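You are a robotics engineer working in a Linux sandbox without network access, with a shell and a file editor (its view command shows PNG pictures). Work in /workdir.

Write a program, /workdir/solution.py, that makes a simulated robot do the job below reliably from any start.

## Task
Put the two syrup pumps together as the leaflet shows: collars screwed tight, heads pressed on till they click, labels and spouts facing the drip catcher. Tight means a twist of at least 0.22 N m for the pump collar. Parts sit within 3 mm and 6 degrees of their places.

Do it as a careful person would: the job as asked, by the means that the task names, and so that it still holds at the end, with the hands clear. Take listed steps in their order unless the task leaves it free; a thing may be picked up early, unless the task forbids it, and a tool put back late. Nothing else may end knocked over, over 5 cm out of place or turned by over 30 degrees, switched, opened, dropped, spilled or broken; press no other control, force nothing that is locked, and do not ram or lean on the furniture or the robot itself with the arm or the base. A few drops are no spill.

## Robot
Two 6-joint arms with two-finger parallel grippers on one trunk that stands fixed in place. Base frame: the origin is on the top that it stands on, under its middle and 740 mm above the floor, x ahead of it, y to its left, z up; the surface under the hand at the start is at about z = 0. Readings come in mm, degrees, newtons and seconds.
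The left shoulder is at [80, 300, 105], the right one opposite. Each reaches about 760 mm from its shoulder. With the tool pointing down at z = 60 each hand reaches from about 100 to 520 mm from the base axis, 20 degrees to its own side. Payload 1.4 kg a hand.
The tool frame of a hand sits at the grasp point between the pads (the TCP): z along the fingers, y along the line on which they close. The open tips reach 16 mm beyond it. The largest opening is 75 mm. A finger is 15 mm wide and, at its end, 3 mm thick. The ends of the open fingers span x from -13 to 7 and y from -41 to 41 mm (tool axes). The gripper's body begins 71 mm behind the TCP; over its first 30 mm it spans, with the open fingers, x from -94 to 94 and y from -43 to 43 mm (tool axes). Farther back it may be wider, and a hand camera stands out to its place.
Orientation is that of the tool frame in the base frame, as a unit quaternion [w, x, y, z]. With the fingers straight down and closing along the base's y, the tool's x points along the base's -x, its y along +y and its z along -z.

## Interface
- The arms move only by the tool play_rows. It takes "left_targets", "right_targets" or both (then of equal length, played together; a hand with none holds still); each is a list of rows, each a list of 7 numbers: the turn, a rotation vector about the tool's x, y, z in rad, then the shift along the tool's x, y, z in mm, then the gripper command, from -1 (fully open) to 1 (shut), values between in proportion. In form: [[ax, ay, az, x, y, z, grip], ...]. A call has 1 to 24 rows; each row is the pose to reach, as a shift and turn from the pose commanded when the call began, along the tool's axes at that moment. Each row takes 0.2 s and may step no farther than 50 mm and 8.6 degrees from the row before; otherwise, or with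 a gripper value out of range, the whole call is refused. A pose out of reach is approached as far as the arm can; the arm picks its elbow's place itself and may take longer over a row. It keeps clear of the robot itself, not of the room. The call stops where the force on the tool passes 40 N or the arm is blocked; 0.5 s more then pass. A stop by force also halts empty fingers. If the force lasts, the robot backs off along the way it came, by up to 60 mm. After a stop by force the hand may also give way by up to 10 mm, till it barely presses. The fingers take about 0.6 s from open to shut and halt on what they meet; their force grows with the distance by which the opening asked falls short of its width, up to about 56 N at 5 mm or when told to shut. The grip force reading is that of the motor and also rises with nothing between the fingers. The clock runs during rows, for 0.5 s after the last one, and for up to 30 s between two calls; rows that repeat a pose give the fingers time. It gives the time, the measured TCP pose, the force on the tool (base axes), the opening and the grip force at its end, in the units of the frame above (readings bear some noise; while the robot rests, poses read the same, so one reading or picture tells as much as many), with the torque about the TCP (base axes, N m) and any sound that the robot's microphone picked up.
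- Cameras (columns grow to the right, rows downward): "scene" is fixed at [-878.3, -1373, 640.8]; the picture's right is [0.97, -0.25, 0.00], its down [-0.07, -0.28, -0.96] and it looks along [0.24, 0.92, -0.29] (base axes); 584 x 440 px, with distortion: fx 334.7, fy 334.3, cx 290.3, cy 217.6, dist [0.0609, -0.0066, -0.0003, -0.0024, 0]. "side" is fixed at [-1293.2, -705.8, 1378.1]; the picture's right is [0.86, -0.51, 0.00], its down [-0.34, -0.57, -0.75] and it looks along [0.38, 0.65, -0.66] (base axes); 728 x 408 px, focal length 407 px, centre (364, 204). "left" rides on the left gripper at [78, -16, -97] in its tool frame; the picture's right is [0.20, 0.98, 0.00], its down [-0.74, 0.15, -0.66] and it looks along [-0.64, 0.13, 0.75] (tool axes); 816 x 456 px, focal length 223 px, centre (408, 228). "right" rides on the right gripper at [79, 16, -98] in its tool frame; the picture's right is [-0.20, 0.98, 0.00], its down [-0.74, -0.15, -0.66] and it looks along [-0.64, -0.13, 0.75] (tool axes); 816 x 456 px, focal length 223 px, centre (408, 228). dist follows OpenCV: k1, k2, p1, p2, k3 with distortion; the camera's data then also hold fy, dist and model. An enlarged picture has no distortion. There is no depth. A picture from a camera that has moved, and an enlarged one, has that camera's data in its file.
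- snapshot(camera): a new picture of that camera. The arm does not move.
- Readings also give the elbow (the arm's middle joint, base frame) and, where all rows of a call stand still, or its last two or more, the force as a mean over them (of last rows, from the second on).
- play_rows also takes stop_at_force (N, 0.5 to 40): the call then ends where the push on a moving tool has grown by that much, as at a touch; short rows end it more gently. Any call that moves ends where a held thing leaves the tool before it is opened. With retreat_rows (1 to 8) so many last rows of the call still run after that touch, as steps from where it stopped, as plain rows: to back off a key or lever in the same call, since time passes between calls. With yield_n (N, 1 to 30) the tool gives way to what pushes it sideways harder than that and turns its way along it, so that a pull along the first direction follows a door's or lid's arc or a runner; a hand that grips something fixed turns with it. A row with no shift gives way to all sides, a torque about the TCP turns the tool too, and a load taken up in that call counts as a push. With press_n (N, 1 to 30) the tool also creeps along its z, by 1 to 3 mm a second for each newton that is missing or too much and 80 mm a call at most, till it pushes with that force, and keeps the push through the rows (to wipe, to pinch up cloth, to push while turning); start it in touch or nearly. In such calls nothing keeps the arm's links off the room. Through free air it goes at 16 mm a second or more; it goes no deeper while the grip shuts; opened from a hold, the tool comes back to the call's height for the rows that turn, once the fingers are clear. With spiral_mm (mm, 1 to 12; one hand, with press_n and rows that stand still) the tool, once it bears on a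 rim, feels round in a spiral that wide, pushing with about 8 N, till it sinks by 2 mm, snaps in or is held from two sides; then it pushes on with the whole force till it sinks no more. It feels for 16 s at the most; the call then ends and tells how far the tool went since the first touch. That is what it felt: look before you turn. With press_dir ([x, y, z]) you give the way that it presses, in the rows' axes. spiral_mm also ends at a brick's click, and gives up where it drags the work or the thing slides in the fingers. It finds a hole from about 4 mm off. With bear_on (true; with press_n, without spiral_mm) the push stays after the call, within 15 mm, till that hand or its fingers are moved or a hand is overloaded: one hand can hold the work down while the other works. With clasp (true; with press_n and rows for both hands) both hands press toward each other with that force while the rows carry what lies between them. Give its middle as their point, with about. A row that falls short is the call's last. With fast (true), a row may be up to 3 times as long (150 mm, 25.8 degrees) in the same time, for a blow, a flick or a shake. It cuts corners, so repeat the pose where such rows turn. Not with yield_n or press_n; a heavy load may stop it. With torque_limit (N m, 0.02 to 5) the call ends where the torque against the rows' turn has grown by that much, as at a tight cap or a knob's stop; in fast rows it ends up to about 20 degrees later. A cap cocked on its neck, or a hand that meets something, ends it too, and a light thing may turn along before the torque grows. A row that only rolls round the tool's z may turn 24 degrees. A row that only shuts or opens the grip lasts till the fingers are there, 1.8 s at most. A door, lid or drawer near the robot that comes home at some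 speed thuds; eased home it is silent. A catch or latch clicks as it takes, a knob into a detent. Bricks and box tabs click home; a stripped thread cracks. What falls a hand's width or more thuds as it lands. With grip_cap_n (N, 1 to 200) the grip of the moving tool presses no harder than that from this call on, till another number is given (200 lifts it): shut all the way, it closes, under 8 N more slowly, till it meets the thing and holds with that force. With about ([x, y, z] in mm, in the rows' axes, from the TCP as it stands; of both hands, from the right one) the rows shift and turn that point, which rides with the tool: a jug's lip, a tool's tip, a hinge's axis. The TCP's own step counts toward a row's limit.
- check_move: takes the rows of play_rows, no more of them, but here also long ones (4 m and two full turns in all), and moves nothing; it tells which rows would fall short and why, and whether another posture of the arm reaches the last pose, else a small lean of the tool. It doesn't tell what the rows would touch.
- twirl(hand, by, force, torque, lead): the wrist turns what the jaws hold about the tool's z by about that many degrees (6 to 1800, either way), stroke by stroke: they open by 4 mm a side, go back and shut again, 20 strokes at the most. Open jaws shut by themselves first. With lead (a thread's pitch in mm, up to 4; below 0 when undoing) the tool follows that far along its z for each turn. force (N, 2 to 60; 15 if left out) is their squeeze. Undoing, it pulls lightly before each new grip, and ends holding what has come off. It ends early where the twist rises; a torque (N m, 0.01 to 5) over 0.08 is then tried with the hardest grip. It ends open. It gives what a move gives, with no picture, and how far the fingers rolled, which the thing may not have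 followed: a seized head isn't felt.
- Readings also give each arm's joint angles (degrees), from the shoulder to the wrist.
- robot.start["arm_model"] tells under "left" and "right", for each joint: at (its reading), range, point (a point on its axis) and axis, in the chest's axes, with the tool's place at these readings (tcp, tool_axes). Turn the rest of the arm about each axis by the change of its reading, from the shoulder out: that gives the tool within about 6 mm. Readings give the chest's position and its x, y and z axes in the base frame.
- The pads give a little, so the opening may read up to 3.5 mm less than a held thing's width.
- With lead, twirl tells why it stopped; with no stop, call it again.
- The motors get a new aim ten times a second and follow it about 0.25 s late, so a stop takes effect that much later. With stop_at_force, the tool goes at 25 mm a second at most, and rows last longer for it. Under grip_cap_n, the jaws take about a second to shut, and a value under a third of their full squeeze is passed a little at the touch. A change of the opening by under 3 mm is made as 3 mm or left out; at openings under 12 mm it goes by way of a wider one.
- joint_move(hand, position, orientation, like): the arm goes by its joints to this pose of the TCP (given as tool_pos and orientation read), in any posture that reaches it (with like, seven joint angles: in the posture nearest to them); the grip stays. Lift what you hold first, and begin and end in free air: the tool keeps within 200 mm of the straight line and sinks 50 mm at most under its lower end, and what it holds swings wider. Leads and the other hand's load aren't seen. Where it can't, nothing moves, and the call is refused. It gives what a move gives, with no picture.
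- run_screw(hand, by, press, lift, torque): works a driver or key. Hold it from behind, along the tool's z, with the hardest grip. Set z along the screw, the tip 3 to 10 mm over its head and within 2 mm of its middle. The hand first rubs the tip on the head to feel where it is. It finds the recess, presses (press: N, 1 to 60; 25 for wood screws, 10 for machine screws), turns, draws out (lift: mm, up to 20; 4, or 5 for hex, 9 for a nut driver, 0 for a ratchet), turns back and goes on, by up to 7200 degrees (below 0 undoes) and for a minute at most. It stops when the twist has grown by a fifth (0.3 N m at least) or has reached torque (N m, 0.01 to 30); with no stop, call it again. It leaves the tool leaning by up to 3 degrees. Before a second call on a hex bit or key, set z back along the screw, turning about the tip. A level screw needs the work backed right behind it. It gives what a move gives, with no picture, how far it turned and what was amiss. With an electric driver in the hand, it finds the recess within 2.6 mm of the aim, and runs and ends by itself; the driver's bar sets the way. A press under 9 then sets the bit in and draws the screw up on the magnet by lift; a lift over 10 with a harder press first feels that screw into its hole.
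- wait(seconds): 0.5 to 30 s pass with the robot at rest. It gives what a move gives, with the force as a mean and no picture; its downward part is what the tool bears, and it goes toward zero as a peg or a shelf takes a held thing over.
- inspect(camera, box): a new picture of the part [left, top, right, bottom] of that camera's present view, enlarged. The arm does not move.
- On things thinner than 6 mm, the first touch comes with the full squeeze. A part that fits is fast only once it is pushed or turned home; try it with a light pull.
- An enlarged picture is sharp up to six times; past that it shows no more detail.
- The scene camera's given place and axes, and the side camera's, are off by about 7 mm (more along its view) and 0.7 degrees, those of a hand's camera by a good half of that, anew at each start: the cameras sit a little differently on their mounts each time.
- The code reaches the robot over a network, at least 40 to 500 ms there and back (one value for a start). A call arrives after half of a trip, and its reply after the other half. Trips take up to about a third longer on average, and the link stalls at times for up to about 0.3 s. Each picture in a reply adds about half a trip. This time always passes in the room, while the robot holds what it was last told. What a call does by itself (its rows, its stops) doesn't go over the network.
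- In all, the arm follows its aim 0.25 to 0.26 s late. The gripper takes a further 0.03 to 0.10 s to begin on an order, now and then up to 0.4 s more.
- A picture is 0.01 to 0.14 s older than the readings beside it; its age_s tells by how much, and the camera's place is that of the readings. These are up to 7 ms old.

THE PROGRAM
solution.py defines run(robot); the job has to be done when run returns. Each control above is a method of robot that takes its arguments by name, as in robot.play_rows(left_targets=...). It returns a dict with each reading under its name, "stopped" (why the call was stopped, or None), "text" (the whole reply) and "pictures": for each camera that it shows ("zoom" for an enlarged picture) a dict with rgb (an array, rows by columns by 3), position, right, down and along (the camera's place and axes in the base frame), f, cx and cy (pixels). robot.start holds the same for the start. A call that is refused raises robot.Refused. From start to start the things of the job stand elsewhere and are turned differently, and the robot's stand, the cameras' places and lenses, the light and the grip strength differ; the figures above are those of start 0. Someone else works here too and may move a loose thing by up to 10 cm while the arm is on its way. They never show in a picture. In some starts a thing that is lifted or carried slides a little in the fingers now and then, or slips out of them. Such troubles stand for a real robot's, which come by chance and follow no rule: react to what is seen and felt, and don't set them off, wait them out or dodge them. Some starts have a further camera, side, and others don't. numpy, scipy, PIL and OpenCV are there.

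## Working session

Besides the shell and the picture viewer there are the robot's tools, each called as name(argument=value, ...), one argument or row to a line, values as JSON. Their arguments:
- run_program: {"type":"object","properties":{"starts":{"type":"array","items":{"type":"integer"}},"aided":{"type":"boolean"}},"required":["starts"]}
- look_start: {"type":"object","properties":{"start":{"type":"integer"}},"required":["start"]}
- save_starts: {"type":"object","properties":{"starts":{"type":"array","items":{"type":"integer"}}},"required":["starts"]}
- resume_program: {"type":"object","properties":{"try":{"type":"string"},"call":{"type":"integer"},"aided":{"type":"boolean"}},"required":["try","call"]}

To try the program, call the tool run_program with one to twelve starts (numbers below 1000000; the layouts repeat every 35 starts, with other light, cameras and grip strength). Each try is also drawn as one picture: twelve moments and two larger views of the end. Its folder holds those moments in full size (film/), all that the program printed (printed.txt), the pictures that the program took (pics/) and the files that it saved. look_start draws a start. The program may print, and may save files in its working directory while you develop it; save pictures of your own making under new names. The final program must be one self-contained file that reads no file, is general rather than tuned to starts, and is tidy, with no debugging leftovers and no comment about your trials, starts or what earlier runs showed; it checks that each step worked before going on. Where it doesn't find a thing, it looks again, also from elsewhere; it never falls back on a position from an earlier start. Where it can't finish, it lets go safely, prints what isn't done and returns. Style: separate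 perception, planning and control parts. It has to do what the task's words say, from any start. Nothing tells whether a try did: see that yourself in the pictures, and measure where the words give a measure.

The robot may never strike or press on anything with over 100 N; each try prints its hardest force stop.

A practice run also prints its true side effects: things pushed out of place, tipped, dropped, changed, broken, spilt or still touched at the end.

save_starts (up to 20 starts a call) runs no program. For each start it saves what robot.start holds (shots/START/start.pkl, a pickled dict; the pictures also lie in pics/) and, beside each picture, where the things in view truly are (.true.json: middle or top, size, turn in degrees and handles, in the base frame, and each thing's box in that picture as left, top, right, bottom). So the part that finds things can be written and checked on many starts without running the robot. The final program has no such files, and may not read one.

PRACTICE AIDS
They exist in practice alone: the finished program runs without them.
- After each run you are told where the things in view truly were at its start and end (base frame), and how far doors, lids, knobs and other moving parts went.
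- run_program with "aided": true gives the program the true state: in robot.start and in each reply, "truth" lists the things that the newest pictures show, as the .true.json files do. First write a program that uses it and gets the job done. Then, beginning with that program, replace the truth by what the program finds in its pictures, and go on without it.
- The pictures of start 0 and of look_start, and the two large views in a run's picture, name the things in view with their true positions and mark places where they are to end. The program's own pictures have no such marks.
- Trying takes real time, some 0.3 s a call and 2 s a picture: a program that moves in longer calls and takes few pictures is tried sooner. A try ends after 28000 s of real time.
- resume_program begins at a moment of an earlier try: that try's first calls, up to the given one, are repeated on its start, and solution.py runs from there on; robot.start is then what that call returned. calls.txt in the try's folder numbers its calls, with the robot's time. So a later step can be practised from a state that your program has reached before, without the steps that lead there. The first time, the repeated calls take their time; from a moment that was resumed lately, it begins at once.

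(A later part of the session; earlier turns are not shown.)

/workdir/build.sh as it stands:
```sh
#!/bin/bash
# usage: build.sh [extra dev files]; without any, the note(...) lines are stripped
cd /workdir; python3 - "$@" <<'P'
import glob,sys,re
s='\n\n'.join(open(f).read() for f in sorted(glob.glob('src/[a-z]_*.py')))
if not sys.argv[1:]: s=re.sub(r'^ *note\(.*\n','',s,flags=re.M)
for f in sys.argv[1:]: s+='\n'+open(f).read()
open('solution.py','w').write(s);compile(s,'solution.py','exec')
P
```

```bash
cd /workdir && cat src/e_finding.py src/f_scene.py
```

```text
# ======================================================================================
# Perception: finding things by their colours
# ======================================================================================

TABLE, GREY, WHITE, DARK, BLUE, BROWN, YELLOW, SPECKLED = range(8)
LEVELS = np.array([4.0, 9.0, 15.0, 22.0, 30.0, 42.0, 56.0, 72.0, 95.0, 120.0])
CELL = 3.0
WORK_AREA = np.array([[-39.0, -780.0], [720.0, 840.0]])


@dataclass(frozen=True)
class Look:
    """How many things of a kind there are, and how they show.

    period: the turn after which one looks alike (0 if it is round). support: the share of its
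    edges that pictures usually show. tilts: how it can rest, the usual way first.
    """
    count: int
    colour: int
    period: float
    support: float
    tilts: tuple = (0,)


LOOKS = {
    "leaflet": Look(2, WHITE, 360, 0.4),
    "brown jar": Look(1, BROWN, 90, 0.36, (0, 90)),
    "honey jar": Look(1, YELLOW, 90, 0.36, (0, 90)),
    "drainer": Look(2, BLUE, 360, 0.48),
    "stand": Look(1, GREY, 360, 0.5),
    "catcher": Look(1, GREY, 180, 0.62),
    "barrel": Look(2, WHITE, 0, 0.6, (85,)),
    "plunger": Look(2, WHITE, 0, 0.55, (0, 94)),
    "collar": Look(2, DARK, 0, 0.62, (0, 180, 90)),
    "head": Look(2, GREY, 360, 0.62, (0, 180, 92, -92)),
    "spring": Look(2, SPECKLED, 0, 0.42, (0, 90)),
}


def resting(kind, tilt=0.0, x=0.0, y=0.0, yaw=0.0):
    """The pose of a thing that lies on the table with its middle over (x, y)."""
    shape = SHAPES[kind]
    rotation = turn(2, yaw) @ turn(1 if kind == "head" else 0, tilt)
    middle = rotation @ shape.middle
    return pose(rotation, (x - middle[0], y - middle[1], -(shape.surface @ rotation[2]).min()))


def ramp(values, low, high):
    return np.clip((values - low) / (high - low), 0, 1)


def tones(view):
    """Brightness, redness and yellowness of each pixel, on logarithmic scales."""
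    red, green, blue = np.moveaxis(np.log(smoothed(view, 1) + 4), -1, 0)
    return np.stack([(red + green + blue) / 3, red - green, green - blue], -1)


def robot_mask(view):
    if "robot" not in view.cache:
        view.cache["robot"] = covered(view, [*view.own_hand(), *view.robot], 3)
    return view.cache["robot"]


def table_tone(view):
    """The typical tone of the table in a view."""
    pixels, depth = view.project(np.mgrid[0:440:8, -430:430:8, 0:1].reshape(3, -1).T.astype(float))
    column, row = np.round(pixels[view.inside(pixels, depth)]).astype(int).T
    free = ~robot_mask(view)[row, column]
    samples = tones(view)[row[free], column[free]] if free.sum() > 50 else tones(view)[::4, ::4].reshape(-1, 3)
    warm = samples[(np.abs(samples[:, 1] - 0.23) < 0.14) & (np.abs(samples[:, 2] - 0.37) < 0.14)]
    return np.median(warm if len(warm) > len(samples) / 5 else samples, 0)


def colour_shares(view):
    """How far each pixel has each of the colours, judged against the table's tone."""
    bright, red, yellow = np.moveaxis(tones(view) - table_tone(view), -1, 0)
    detail = np.abs(bright - cv2.GaussianBlur(bright, (0, 0), 4.0))
    blue = ramp(-red, 0.19, 0.25)
    grey = ramp(-0.55 * red - 0.83 * yellow, 0.05, 0.15) * (1 - blue)
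    return np.stack([1 - ramp(np.hypot(red, yellow), 0.06, 0.14), grey, grey * ramp(bright, -0.5, 0.1),
                     grey * ramp(-bright, -0.45, 0.1), blue,
                     ramp(red, 0.12, 0.25) * ramp(-red, -0.9, -0.7) * ramp(-yellow, -0.9, -0.65),
                     ramp(yellow, 0.5, 0.8) * ramp(-red, -0.6, -0.4),
                     ramp(cv2.GaussianBlur(detail, (0, 0), 1.2), 0.04, 0.14) * ramp(-yellow, -0.25, -0.1) * (1 - blue)],
                    -1).astype(np.float32)


class Evidence:
    """The colours that several views agree on, at each cell and level over a part of the table."""

    def __init__(self, views, hidden=(), area=WORK_AREA):
        self.corner, self.size = area[0], ((area[1] - area[0]) / CELL).astype(int)
        self.cells = cells = np.moveaxis(np.indices(self.size), 0, -1) * CELL + self.corner
        self.taken = np.zeros(self.size, np.uint8)
        sums = np.zeros((len(LEVELS), *self.size, 9), np.float32)
        for view in views:
            free = np.float32(~(robot_mask(view) | covered(view, hidden, 2)))[..., None]
            shares = np.concatenate([colour_shares(view) * free, free], -1)
            slant = np.hypot(norm(cells - view.eye[:2]), view.eye[2])
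            ahead = (cells - view.eye[:2]) @ view.camera[:2, 2] + (40 - view.eye[2]) * view.camera[2, 2] > 60
            weight = np.float32(ahead * np.minimum(1, 400 / slant) ** 3 * np.minimum(1, view.eye[2] / slant / 0.6))
            lens = np.array([[view.focal, 0, view.centre[0]], [0, view.focal, view.centre[1]], [0, 0, 1]])
            for level, total in zip(LEVELS, sums):
                plane = np.column_stack([(0, CELL, 0), (CELL, 0, 0), np.append(self.corner, level) - view.eye])
                total += weight[..., None] * cv2.warpPerspective(
                    shares, lens @ view.camera[:3, :3].T @ plane, tuple(map(int, self.size[::-1])),
                    flags=cv2.INTER_LINEAR | cv2.WARP_INVERSE_MAP)
        self.seen = sums[..., -1]
        self.shares = np.moveaxis(sums[..., :-1] / (self.seen[..., None] + 0.02), -1, 0)
        self.ground = self.shares[TABLE] + self.shares[BLUE]

    def explain(self, thing):
        """Takes a known thing out of the evidence; only a drainer may have other things on it."""
        footprint = np.zeros(self.size, np.uint8)
        for skin in thing.shape.skins:
            outline = np.round((apply(thing.pose, skin)[:, :2] - self.corner) / CELL).astype(np.int32)
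            cv2.fillConvexPoly(footprint, cv2.convexHull(np.ascontiguousarray(outline[:, ::-1])), 1)
        self.taken |= footprint
        self.shares[BLUE if thing.kind == "drainer" else slice(GREY, None)] *= ~ndimage.binary_dilation(footprint)

    def _mean(self, volume, cells, offsets):
        """Mean of a volume over offsets (x, y in mm and a level's number) from each cell."""
        where = np.clip(cells[:, None] + np.round(offsets[:, :2] / CELL).astype(int), 0, self.size - 1)
        return volume[offsets[:, 2].astype(int), where[..., 0], where[..., 1]].mean(1)

    def candidates(self, kind, tilt, count):
        """The best places, as (score, pose), where the kind's colour fills its form and stops around it."""
        look, radius = LOOKS[kind], SHAPES[kind].radius
        inner, outer = template(kind, tilt)
        volume = self.shares[look.colour] ** 2
        surround = np.maximum(volume, 0.7 - self.ground)
        stride = max(int(radius / 45), 1)
        core = inner[np.argmin(norm(inner[:, :2]) + 0.01 * inner[:, 2])]
        likely = ndimage.maximum_filter(volume[int(core[2])], 2 * int(norm(core[:2]) / CELL) + 3) > 0.12
        cells = np.argwhere(likely[::stride, ::stride]) * stride
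        period = 360 if tilt % 180 else look.period or 1
        found = []
        for yaw in np.arange(0, period, np.clip(500 / radius, 4, 15)):
            within, around = inner @ turn(2, yaw).T, outer @ turn(2, yaw).T
            best = cells[np.argsort(self._mean(surround, cells, around[::10]) - self._mean(volume, cells, within[::8]))[:1000]]
            score = self._mean(volume, best, within) - self._mean(surround, best, around)
            found += [(score[k], *best[k] * CELL + self.corner, yaw) for k in np.argsort(-score)[:500]]
        found, chosen = np.array(sorted(found, reverse=True)).reshape(-1, 4), []
        while len(found) and len(chosen) < count and found[0, 0] > 0.08:
            score, x, y, yaw = found[0]
            chosen.append((score, resting(kind, tilt, x, y, yaw)))
            found = found[(norm(found[:, 1:3] - (x, y)) > 0.6 * radius) | (np.abs(wrap(found[:, 3] - yaw, period)) > 50)]
        return chosen

    def clutter(self):
        """A body that encloses all that is neither bare table nor explained."""
        unknown = ~ndimage.binary_dilation(self.taken, iterations=4) & (self.seen[0] > 0.05)
        filled = np.logical_and.accumulate(self.shares[TABLE, :7] < 0.25) & unknown
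        filled = ndimage.binary_opening(filled, np.ones((1, 4, 4)))[:, ::2, ::2]
        heights = np.where(filled, LEVELS[:7, None, None] + 5, -1).max(0)
        return Body(Relief(heights, 2 * CELL), shift(*self.corner))


class Relief(Shape):
    """A shape given by its height over each cell of a grid."""

    def __init__(self, heights, step):
        levels = np.arange(0, 96, step)
        self.heights, self.step = heights, step
        self.grid = np.float32((ndimage.distance_transform_edt(levels > heights[..., None]) - 0.5) * step)
        self.low, self.high = np.zeros(3), (np.array(self.grid.shape) - 1) * step
        self.middle, self.radius = self.high / 2, norm(self.high) / 2

    def without(self, bodies):
        """The relief cleared where bodies, posed in its frame, stand."""
        heights = self.heights.copy()
        for body in bodies:
            low, high = np.maximum(np.array(body.bounds)[:, :2] / self.step + [[-2], [3]], 0).astype(int)
            heights[low[0]:high[0], low[1]:high[1]] = -1
        return Relief(heights, self.step)


@lru_cache(maxsize=None)
def template(kind, tilt):
    """Offsets (x, y, level's number) that lie within a resting thing, and just around it."""
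    shape, frame = SHAPES[kind], resting(kind, tilt)
    ticks = np.linspace(-1, 1, 121) * (shape.radius + 12)
    offsets = np.stack(np.meshgrid(ticks, ticks, np.arange(len(LEVELS)), indexing="ij"), -1).reshape(-1, 3)
    points = apply(inverse(frame), np.column_stack([offsets[:, :2], LEVELS[offsets[:, 2].astype(int)]]))
    distance = np.min([solid.distance(points) for solid in shape.solids], 0)
    inside = distance < -0.5
    footprint = np.repeat(distance.reshape(-1, len(LEVELS)).min(1), len(LEVELS))
    around = (footprint > 4) & (footprint < 12) & np.isin(offsets[:, 2], np.unique(offsets[inside, 2])[:3])
    if kind == "leaflet":
        front = (points[:, 1] < -65) & (offsets[:, 2] == 0)
        inside, around = (distance < 1.5) & front, (footprint > 4) & (footprint < 25) & front
    if kind == "plunger":
        inside &= points[:, 2] > 28
        around = (distance > 3) & (distance < 8) & (points[:, 2] > 28)
    if kind == "head" and tilt == 0:
        spout_level = LEVELS[offsets[:, 2].astype(int)] == 22
        inside, around = inside & spout_level, (distance > 3) & (distance < 10) & spout_level
    pick = np.random.default_rng(0).choice
    return offsets[pick(np.flatnonzero(inside), 120)], offsets[pick(np.flatnonzero(around), 120)]
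# ======================================================================================
# Perception: the things on the table
# ======================================================================================

JARS = ("brown jar", "honey jar")
LEAST_SHARE = 0.68


@dataclass(eq=False)
class Thing(Body):
    """A body of a known kind.

    fitted: it has reached its place in the assembly. label_known: its frame has the label on the -y side.
    """
    kind: str
    fitted: bool = False
    label_known: bool = False

    @property
    def is_tumbled(self):
        return abs(lean_of(self.pose) - LOOKS[self.kind].tilts[0]) > 10

    @property
    def is_standing_jar(self):
        return self.kind in JARS and not self.is_tumbled


def heading_axes(frame):
    """Axes whose z is vertical and whose x is the level direction across the frame's z."""
    across = np.cross(UP, frame[:3, 2]) if 20 < lean_of(frame) < 160 else frame[:3, 0] * (1, 1, 0)
    return np.column_stack([unit(across), np.cross(UP, unit(across)), UP])


def loose_freedom(thing, spread, height, lean):
    """Likely motions of a thing that rests near its pose: spread and height in mm, lean in degrees."""
    lying, is_round = 20 < lean_of(thing.pose) < 160, LOOKS[thing.kind].period == 0
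    spin = 0.0 if is_round and not lying else min(np.degrees(1.3 * spread / thing.shape.radius), 10)
    return freedom([lean, 0.0 if is_round and lying else lean, spin], [spread, spread, height], heading_axes(thing.pose))


def overturned(thing):
    """The thing turned upside down in its place."""
    return replace(thing, pose=thing.pose @ displaced(shift(), thing.shape.middle, np.array([180.0, 0, 0, 0, 0, 0])))


def likeliest(thing, fits, view, lean):
    """The fit to believe, of a first one and some bolder ones. A spring's are refined and judged by its turns."""
    scores = np.array([fit.support for fit in fits])
    if thing.kind == "spring":
        poses, contrasts = zip(*(fit_coil(fit.pose, view, lean) for fit in fits))
        fits, scores = [replace(fit, pose=frame) for fit, frame in zip(fits, poses)], scores / 2 + 3 * np.array(contrasts)
    scores[0] += 0.03
    return fits[np.argmax(scores + [9 * fit.shown for fit in fits])]


def overlap(first, second):
    """How deep the first body reaches into the second, taken without its hollows."""
    if norm(first.middle - second.middle) > first.shape.radius + second.shape.radius:
        return 0.0
    points = apply(inverse(second.pose), np.vstack([first.points, first.middle]))
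    return -min(solid.distance(points).min() for solid in second.shape.solids)


def nearest_views(views, body, count):
    showing = [view for view in views if view.inside(*view.project(body.middle), border=-20)]
    return sorted(showing, key=lambda view: norm(view.eye - body.middle) / view.focal)[:count]


def label_votes(jar, views, occluders):
    """For each of a jar's four sides: how much of it the views show, and how much of that shows a label's edge."""
    spots = np.array([[(x, LABEL[0, 1], edge + way * step) for x in np.linspace(-15, 15, 8)
                       for edge, way in ((LABEL[0, 2], 1), (LABEL[2, 2], -1))] for step in (5.0, -6.0)])
    votes = np.zeros((4, 2))
    for side, view in itertools.product(range(4), views):
        frame = jar.pose @ pose(turn(2, 90 * side))
        points = apply(frame, spots.reshape(-1, 3))
        pixels, depth = view.project(points)
        seen = view.inside(pixels, depth)
        for other in (*view.own_hand(), *view.robot, *occluders):
            seen[seen] = ~other.hides(points[seen], view.eye, 3.0)
        seen, facing = seen.reshape(2, -1).all(0), -frame[:3, 1] @ unit(view.eye - points.mean(0))
        if facing > 0.15 and seen.sum() > 3:
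            column, row = np.round(pixels.reshape(2, -1, 2)[:, seen]).astype(int).transpose(2, 0, 1)
            within, beside = smoothed(view, 1)[row, column, 2] + 6
            weight = seen.mean() * min(facing * view.focal / depth.mean() * 4, 1) ** 2
            votes[side] += weight * np.array([1, np.mean(within > 1.6 * beside)])
    return votes


def bore_is_empty(barrel, view):
    """Whether the black floor of a barrel's bore shows in its full width from above; a spring hides its edge."""
    ticks = np.arange(-15, 15, 0.2)
    floor = np.stack(np.meshgrid(ticks, ticks, [BORE_FLOOR]), -1)[:, :, 0]
    pixels = np.float32(view.project(apply(barrel.pose, floor))[0])
    bright = np.log(cv2.remap(smoothed(view, 2), pixels, None, cv2.INTER_LINEAR, borderValue=(255,) * 3).mean(-1) + 8)
    dark = ndimage.binary_opening(bright < np.percentile(bright, 2) + 0.3, iterations=6)
    width = 2 * 0.2 * cv2.minEnclosingCircle(np.float32(np.argwhere(dark)))[1] if dark.any() else 0.0
    note('floor width %.1f' % width)
    return width > 13.3


class Scene:
    """All that is known to be on the table.

    lost: things whose places aren't known any more. unsure: regions to keep out of till they are found.
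    """

    def __init__(self):
        self.things, self.lost, self.unsure, self.clutter, self.extent = [], [], [], None, None

    def of(self, *kinds):
        return [thing for thing in self.things if thing.kind in kinds]

    def others(self, *things):
        return [other for other in self.things if other not in things]

    def obstacles(self, *without):
        return self.others(*without) + ROBOT_BASE + self.unsure + ([self.clutter] if self.clutter else [])

    def missing(self):
        return [kind for kind in ("stand", *HOLDS) if len(self.of(kind)) < LOOKS[kind].count]

    def move(self, thing, frame):
        """Gives a thing a new pose; what has been fitted to the stand goes along with it."""
        for part in self.things if thing.kind == "stand" else ():
            if part.fitted:
                part.pose = frame @ inverse(thing.pose) @ part.pose
        thing.pose = frame

    def forget(self, thing):
        if thing in self.things:
            self.things.remove(thing)
            self.lost.append(thing)

    def _add(self, found):
        """Takes in a thing that was found, as one that had been lost if there is one of its kind."""
        for thing in [thing for thing in self.lost if thing.kind == found.kind][:1]:
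            self.lost.remove(thing)
            self.move(thing, found.pose)
            found, thing.label_known = thing, False
        self.things.append(found)
        if self.clutter:
            local = Body(found.shape, inverse(self.clutter.pose) @ found.pose)
            self.clutter.shape = self.clutter.shape.without([local])

    def evidence(self, views, area=WORK_AREA):
        evidence = Evidence(views, self.of("leaflet", *JARS), area)
        for thing in self.things:
            evidence.explain(thing)
        return evidence

    def _guesses(self, kind, evidence, tilts):
        guesses = [guess for tilt in tilts for guess in evidence.candidates(kind, tilt, 4 + 3 * LOOKS[kind].count)]
        if kind == "plunger":
            sockets = [drainer.pose @ shift(DRAINER_SOCKET_X, 0, DRAINER_FLOOR) for drainer in self.of("drainer")]
            guesses = [(0.5, socket) for socket in sockets] + [
                guess for guess in guesses if all(norm((guess[1] - socket)[:2, 3]) > 20 for socket in sockets)]
        return [(score, Thing(SHAPES[kind], frame, kind)) for score, frame in sorted(guesses, key=lambda guess: -guess[0])]

    def _refined(self, guess, views, any_way_up):
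        """The guess fitted to the views, and its support as a share of what is usual."""
        look, views = LOOKS[guess.kind], nearest_views(views, guess, 9)
        height, lean = {"barrel": (4, 5), "head": (5, 3)}.get(guess.kind, (2.5, 0.3))
        if any_way_up and guess.kind in HOLDS and guess.kind != "spring":
            height, lean = height + RANDOM.uniform(0, 6), lean + RANDOM.uniform(0, 9)
        for spread, needed in ((np.clip(guess.shape.radius / 10, 4, 12), 0.55), (3, 0)):
            fit = fit_pose(guess, loose_freedom(guess, spread, height, lean), views, self.things, most=100)
            guess, support = replace(guess, pose=fit.pose), fit.support / look.support * (fit.seen > 30)
            if support < needed:
                break
        return guess, support

    def _has_room(self, thing, others):
        nested = (("plunger", "drainer"), ("drainer", "plunger"))
        return all(overlap(thing, other) < 4 and norm(thing.middle - other.middle) > 10 for other in others
                   if (thing.kind, other.kind) not in nested and not (thing.kind == "stand" and other.fitted))

    def _best_apart(self, found, count):
        """The best of the found things that leave room for each other and for the known ones."""
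        chosen = []
        for _, support, thing in sorted(found, key=lambda entry: -entry[0]):
            if support > LEAST_SHARE and len(chosen) < count and self._has_room(thing, self.things + [c for _, c in chosen]):
                chosen.append((support, thing))
        return chosen

    def _search(self, kind, evidence, views, any_way_up):
        """Adds the things of a kind that are missing, as far as the views show them."""
        look, missing, found = LOOKS[kind], LOOKS[kind].count - len(self.of(kind)), []
        guesses = self._guesses(kind, evidence, look.tilts if any_way_up else look.tilts[:1])
        for attempt, share in enumerate((0, 1 / 2, 1 / 4, 3 / 4, 0, 1 / 2)):
            for score, guess in guesses:
                spin = share * (720 if guess.is_tumbled and kind in JARS else look.period)
                jitter = RANDOM.normal(size=6) * (0, 0, 3, 2, 2, 0) * attempt + (0, 0, spin, 0, 0, 0)
                pivot = guess.pose[:3, 3] if kind == "head" else guess.middle
                thing, support = self._refined(replace(guess, pose=displaced(guess.pose, pivot, jitter)), views, any_way_up)
                found.append((support + 0.6 * score, support, thing))
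            chosen = self._best_apart(found, missing)
            sure = [thing for support, thing in chosen if support > 1]
            if kind == "leaflet" or (len(sure) == missing and kind not in JARS):
                break
            guesses = guesses[:1] if sure and kind in JARS else [
                (score, guess) for score, guess in guesses if score > 0.5 * guesses[0][0]
                and all(norm(guess.middle - thing.middle) > thing.shape.radius for thing in sure)]
        for _, thing in chosen:
            note('found %s s%.2f lean %.0f at %s' % (kind, _, lean_of(thing.pose), thing.middle))
            self._add(thing)
            evidence.explain(thing)

    def take_stock(self, kinds, views, area=WORK_AREA, any_way_up=False):
        """Searches the views for the things of some kinds that are missing."""
        evidence = self.evidence(views, area)
        for kind in kinds:
            if len(self.of(kind)) < LOOKS[kind].count:
                self._search(kind, evidence, views, any_way_up)

    def _is_gone(self, thing, views):
        fit = fit_pose(thing, loose_freedom(thing, 3, 2.5, 1.5), nearest_views(views, thing, 6), self.others(thing), most=100)
        return fit.seen > 50 and fit.support < 0.8 * LOOKS[thing.kind].support

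    def update(self, views, area):
        """Brings what is known of an area up to date with new views."""
        doubted = [thing for thing in self.of(*list(LOOKS)[1:]) if not thing.fitted
                   and (np.clip(thing.middle[:2], *area) == thing.middle[:2]).all() and self._is_gone(thing, views)]
        for thing in doubted:
            self.forget(thing)
        note('doubted %s' % [thing.kind for thing in doubted])
        self.take_stock(list(LOOKS)[1:], views, area, any_way_up=True)
        for thing in doubted:
            if thing in self.lost and self._has_room(thing, self.things):
                self.lost.remove(thing)
                self.things.append(thing)
        for jar in self.of(*JARS):
            self.face_label(jar, views)
        self.unsure = []

    def face_label(self, jar, views):
        """Turns a jar's frame so that the label is on its -y side; tells whether that side is known."""
        if not jar.label_known:
            seen, labelled = label_votes(jar, views, self.others(jar)).T
            scores = np.minimum(seen, 1.5) * (labelled / (seen + 1e-6) - 0.45)
            second, first = np.argsort(scores)[-2:]
            note('label %s %s %s' % (jar.kind, seen, labelled))
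            if scores[first] - scores[second] > 0.3:
                jar.pose, jar.label_known = jar.pose @ pose(turn(2, 90 * first)), True
        return jar.label_known

    def table_level(self, views):
        """How high some views place the feet of the known things."""
        fits = [fit_pose(thing, loose_freedom(thing, 3, 3, 0.3), nearest_views(views, thing, 6), self.others(thing))
                for thing in self.of(*JARS, "drainer", "stand", "catcher")]
        return np.median([0.0] + [fit.pose[2, 3] for fit in fits if fit.support > 0.35 and fit.seen > 100])

    def map_the_rest(self, views):
        """Notes what else lies about, and how far the parts are spread over the table."""
        self.clutter = self.evidence(views).clutter()
        places = np.array([thing.middle[:2] for thing in self.things if thing.kind in HOLDS] + [[150, 0], [400, 0]])
        self.extent = np.array([[120, places[:, 1].min()], [min(places[:, 0].max(), 520), places[:, 1].max()]])
```

```bash
cd /workdir && ./build.sh && grep -n "_tb\|note(" solution.py; wc solution.py; cp solution.py old/final_025.py
```

```text
  2912  16907 146493 solution.py
```

run_program(
  starts=[84,85,86,87],
)

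```text
start 84: the program ran to its end; ended at 1540 s after 1176 calls; force stops 0; side effects: none; picture: runs/025_start84/film.png
truly, at the start (base frame, mm): syrup stand middle [403.0, 154.0, 24.0], turned -98.0 degrees; drip catcher middle [266.0, 165.0, 9.0], turned -87.0 degrees; brown sugar jar middle [172.0, 374.0, 67.0], turned 78.0 degrees; pump barrel middle [260.0, 446.0, 20.0], turned -135.0 degrees; pump spring middle [411.0, 345.0, 15.0], turned 71.0 degrees; pump plunger middle [295.0, 352.0, 46.0], turned -90.0 degrees; honey jar middle [426.0, -82.0, 67.0], turned -37.0 degrees; pump barrel middle [585.0, -134.0, 11.0], turned -153.0 degrees; pump spring middle [463.0, -13.0, 15.0], turned -94.0 degrees; pump collar middle [428.0, 420.0, 16.0], turned -16.0 degrees; pump head middle [174.0, 81.0, 14.0], turned 1.0 degrees; pump collar middle [109.0, -147.0, 16.0], turned 78.0 degrees; pump head middle [179.0, -10.0, 14.0], turned -12.0 degrees; rice box cover middle [413.0, -400.0, 18.0], turned -90.0 degrees; parts drainer middle [295.0, 380.0, 24.0], turned -90.0 degrees; long divider middle [281.0, -400.0, 24.0], turned -90.0 degrees
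truly, at the end (base frame, mm): syrup stand middle [403.0, 154.0, 24.0], turned -98.0 degrees; drip catcher middle [372.0, 159.0, 17.0], turned -98.0 degrees; brown sugar jar middle [440.0, 195.0, 75.0], turned -100.0 degrees; pump barrel middle [439.0, 196.0, 90.0], turned 32.0 degrees; pump spring middle [439.0, 197.0, 107.0], turned 32.0 degrees; pump plunger middle [440.0, 196.0, 159.0], turned -154.0 degrees; honey jar middle [426.0, 104.0, 75.0], turned -100.0 degrees; pump barrel middle [426.0, 104.0, 90.0], turned 166.0 degrees; pump spring middle [425.0, 104.0, 107.0], turned -138.0 degrees; pump plunger middle [426.0, 104.0, 159.0], turned -111.0 degrees; pump collar middle [440.0, 195.0, 146.0], turned 131.0 degrees; pump head middle [418.0, 199.0, 198.0], turned -99.0 degrees; pump collar middle [426.0, 104.0, 146.0], turned 9.0 degrees; pump head middle [404.0, 108.0, 198.0], turned -99.0 degrees; short divider middle [245.0, -400.0, 24.0], turned -90.0 degrees; short divider middle [209.0, -400.0, 24.0], turned -90.0 degrees
Both pumps are assembled.

start 85: the program ran to its end; ended at 1987 s after 1196 calls; force stops 0; side effects: none; picture: runs/025_start85/film.png
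truly, at the start (base frame, mm): syrup stand middle [411.0, 4.0, 24.0], turned -92.0 degrees; drip catcher middle [146.0, -89.0, 9.0], turned 71.0 degrees; brown sugar jar middle [395.0, 384.0, 67.0], turned -173.0 degrees; pump barrel middle [393.0, 222.0, 11.0], turned -107.0 degrees; pump spring middle [412.0, 130.0, 15.0], turned -178.0 degrees; pump plunger middle [216.0, 179.0, 46.0], turned -117.0 degrees; honey jar middle [578.0, -128.0, 67.0], turned -111.0 degrees; pump barrel middle [305.0, -122.0, 11.0], turned -90.0 degrees; pump spring middle [466.0, -185.0, 15.0], turned -135.0 degrees; pump plunger middle [270.0, -260.0, 46.0], turned -88.0 degrees; pump collar middle [442.0, 300.0, 16.0], turned 97.0 degrees; pump head middle [263.0, -7.0, 14.0], turned 147.0 degrees; pump collar middle [450.0, -320.0, 16.0], turned 180.0 degrees; pump head middle [416.0, -166.0, 14.0], turned -176.0 degrees; parts drainer middle [271.0, -288.0, 24.0], turned -88.0 degrees; parts drainer middle [229.0, 204.0, 24.0], turned -117.0 degrees
truly, at the end (base frame, mm): syrup stand middle [411.0, 4.0, 24.0], turned -92.0 degrees; drip catcher middle [381.0, 6.0, 17.0], turned 88.0 degrees; brown sugar jar middle [443.0, 49.0, 75.0], turned -93.0 degrees; pump barrel middle [443.0, 50.0, 90.0], turned 10.0 degrees; honey jar middle [440.0, -43.0, 75.0], turned -93.0 degrees; pump barrel middle [440.0, -42.0, 90.0], turned 24.0 degrees; pump plunger middle [440.0, -43.0, 159.0], turned -41.0 degrees; pump collar middle [443.0, 49.0, 146.0], turned -61.0 degrees; pump head middle [421.0, 51.0, 198.0], turned -92.0 degrees; pump collar middle [440.0, -43.0, 146.0], turned 18.0 degrees; pump head middle [418.0, -42.0, 198.0], turned -91.0 degrees; short divider middle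 [209.0, -550.0, 24.0], turned -90.0 degrees; short divider middle [245.0, -550.0, 24.0], turned -90.0 degrees; long divider middle [281.0, -550.0, 24.0], turned -90.0 degrees
Setback: the collar isn't where it was.
Both pumps are assembled.

start 86: the program ran to its end; ended at 2167 s after 1312 calls; force stops 0; side effects: none; picture: runs/025_start86/film.png
truly, at the start (base frame, mm): syrup stand middle [416.0, 307.0, 24.0], turned -93.0 degrees; drip catcher middle [235.0, 249.0, 9.0], turned -24.0 degrees; brown sugar jar middle [140.0, 433.0, 67.0], turned 132.0 degrees; pump barrel middle [112.0, 567.0, 11.0], turned 111.0 degrees; pump plunger middle [295.0, 502.0, 46.0], turned -90.0 degrees; honey jar middle [602.0, 160.0, 67.0], turned 144.0 degrees; pump barrel middle [509.0, -11.0, 11.0], turned 135.0 degrees; pump plunger middle [269.0, 70.0, 46.0], turned -77.0 degrees; pump collar middle [425.0, 520.0, 16.0], turned 17.0 degrees; pump head middle [434.0, 622.0, 14.0], turned 173.0 degrees; pump collar middle [395.0, 139.0, 16.0], turned 169.0 degrees; pump head middle [133.0, 127.0, 14.0], turned -63.0 degrees; rice box cover middle [413.0, -250.0, 18.0], turned -90.0 degrees; long divider middle [281.0, -250.0, 24.0], turned -90.0 degrees; parts drainer middle [295.0, 530.0, 24.0], turned -90.0 degrees; short divider middle [245.0, -250.0, 24.0], turned -90.0 degrees
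truly, at the end (base frame, mm): syrup stand middle [416.0, 307.0, 24.0], turned -93.0 degrees; drip catcher middle [385.0, 309.0, 17.0], turned -93.0 degrees; brown sugar jar middle [448.0, 351.0, 75.0], turned -94.0 degrees; pump barrel middle [448.0, 352.0, 90.0], turned 59.0 degrees; pump spring middle [447.0, 352.0, 107.0], turned 28.0 degrees; pump plunger middle [447.0, 352.0, 159.0], turned 169.0 degrees; honey jar middle [444.0, 259.0, 75.0], turned -94.0 degrees; pump barrel middle [444.0, 260.0, 90.0], turned 92.0 degrees; pump plunger middle [444.0, 260.0, 159.0], turned -76.0 degrees; pump collar middle [448.0, 351.0, 146.0], turned -128.0 degrees; pump head middle [425.0, 353.0, 198.0], turned -93.0 degrees; pump collar middle [444.0, 259.0, 146.0], turned 53.0 degrees; pump head middle [422.0, 261.0, 198.0], turned -92.0 degrees
Setback: the honey jar slipped out of the fingers.
Setback: the barrel lies otherwise than planned for.
Both pumps are assembled.

start 87: the program ran to its end; ended at 2251 s after 1335 calls; force stops 0; side effects: none; picture: runs/025_start87/film.png
truly, at the start (base frame, mm): syrup stand middle [400.0, 190.0, 24.0], turned 90.0 degrees; drip catcher middle [198.0, 171.0, 9.0], turned 15.0 degrees; brown sugar jar middle [419.0, 338.0, 67.0], turned -117.0 degrees; pump barrel middle [372.0, 427.0, 11.0], turned -98.0 degrees; pump spring middle [463.0, 486.0, 15.0], turned -22.0 degrees; pump plunger middle [207.0, 347.0, 46.0], turned -65.0 degrees; honey jar middle [151.0, -116.0, 67.0], turned -22.0 degrees; pump barrel middle [148.0, -6.0, 11.0], turned -134.0 degrees; pump spring middle [443.0, -150.0, 15.0], turned -23.0 degrees; pump collar middle [316.0, 352.0, 16.0], turned -53.0 degrees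; pump head middle [320.0, 517.0, 14.0], turned 88.0 degrees; pump collar middle [603.0, 28.0, 16.0], turned 110.0 degrees; pump head middle [520.0, -66.0, 14.0], turned 175.0 degrees; rice box cover middle [413.0, -350.0, 18.0], turned -90.0 degrees; long divider middle [281.0, -350.0, 24.0], turned -90.0 degrees; short divider middle [245.0, -350.0, 24.0], turned -90.0 degrees
truly, at the end (base frame, mm): syrup stand middle [401.0, 190.0, 24.0], turned 90.0 degrees; drip catcher middle [431.0, 189.0, 17.0], turned 90.0 degrees; brown sugar jar middle [371.0, 143.0, 75.0], turned 89.0 degrees; pump barrel middle [371.0, 236.0, 90.0], turned 27.0 degrees; pump plunger middle [371.0, 235.0, 159.0], turned -85.0 degrees; honey jar middle [371.0, 235.0, 75.0], turned 89.0 degrees; pump barrel middle [371.0, 144.0, 90.0], turned -52.0 degrees; pump plunger middle [371.0, 144.0, 159.0], turned -109.0 degrees; pump collar middle [371.0, 143.0, 146.0], turned -166.0 degrees; pump head middle [393.0, 236.0, 199.0], turned 91.0 degrees; pump collar middle [371.0, 235.0, 146.0], turned -34.0 degrees; pump head middle [393.0, 144.0, 199.0], turned 90.0 degrees; short divider middle [245.0, -350.0, 24.0], turned -90.0 degrees; short divider middle [209.0, -350.0, 24.0], turned -90.0 degrees; long divider middle [281.0, -350.0, 24.0], turned -90.0 degrees
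Setback: the honey jar slipped out of the fingers.
Setback: the barrel slipped out of the fingers.
Both pumps are assembled.
```

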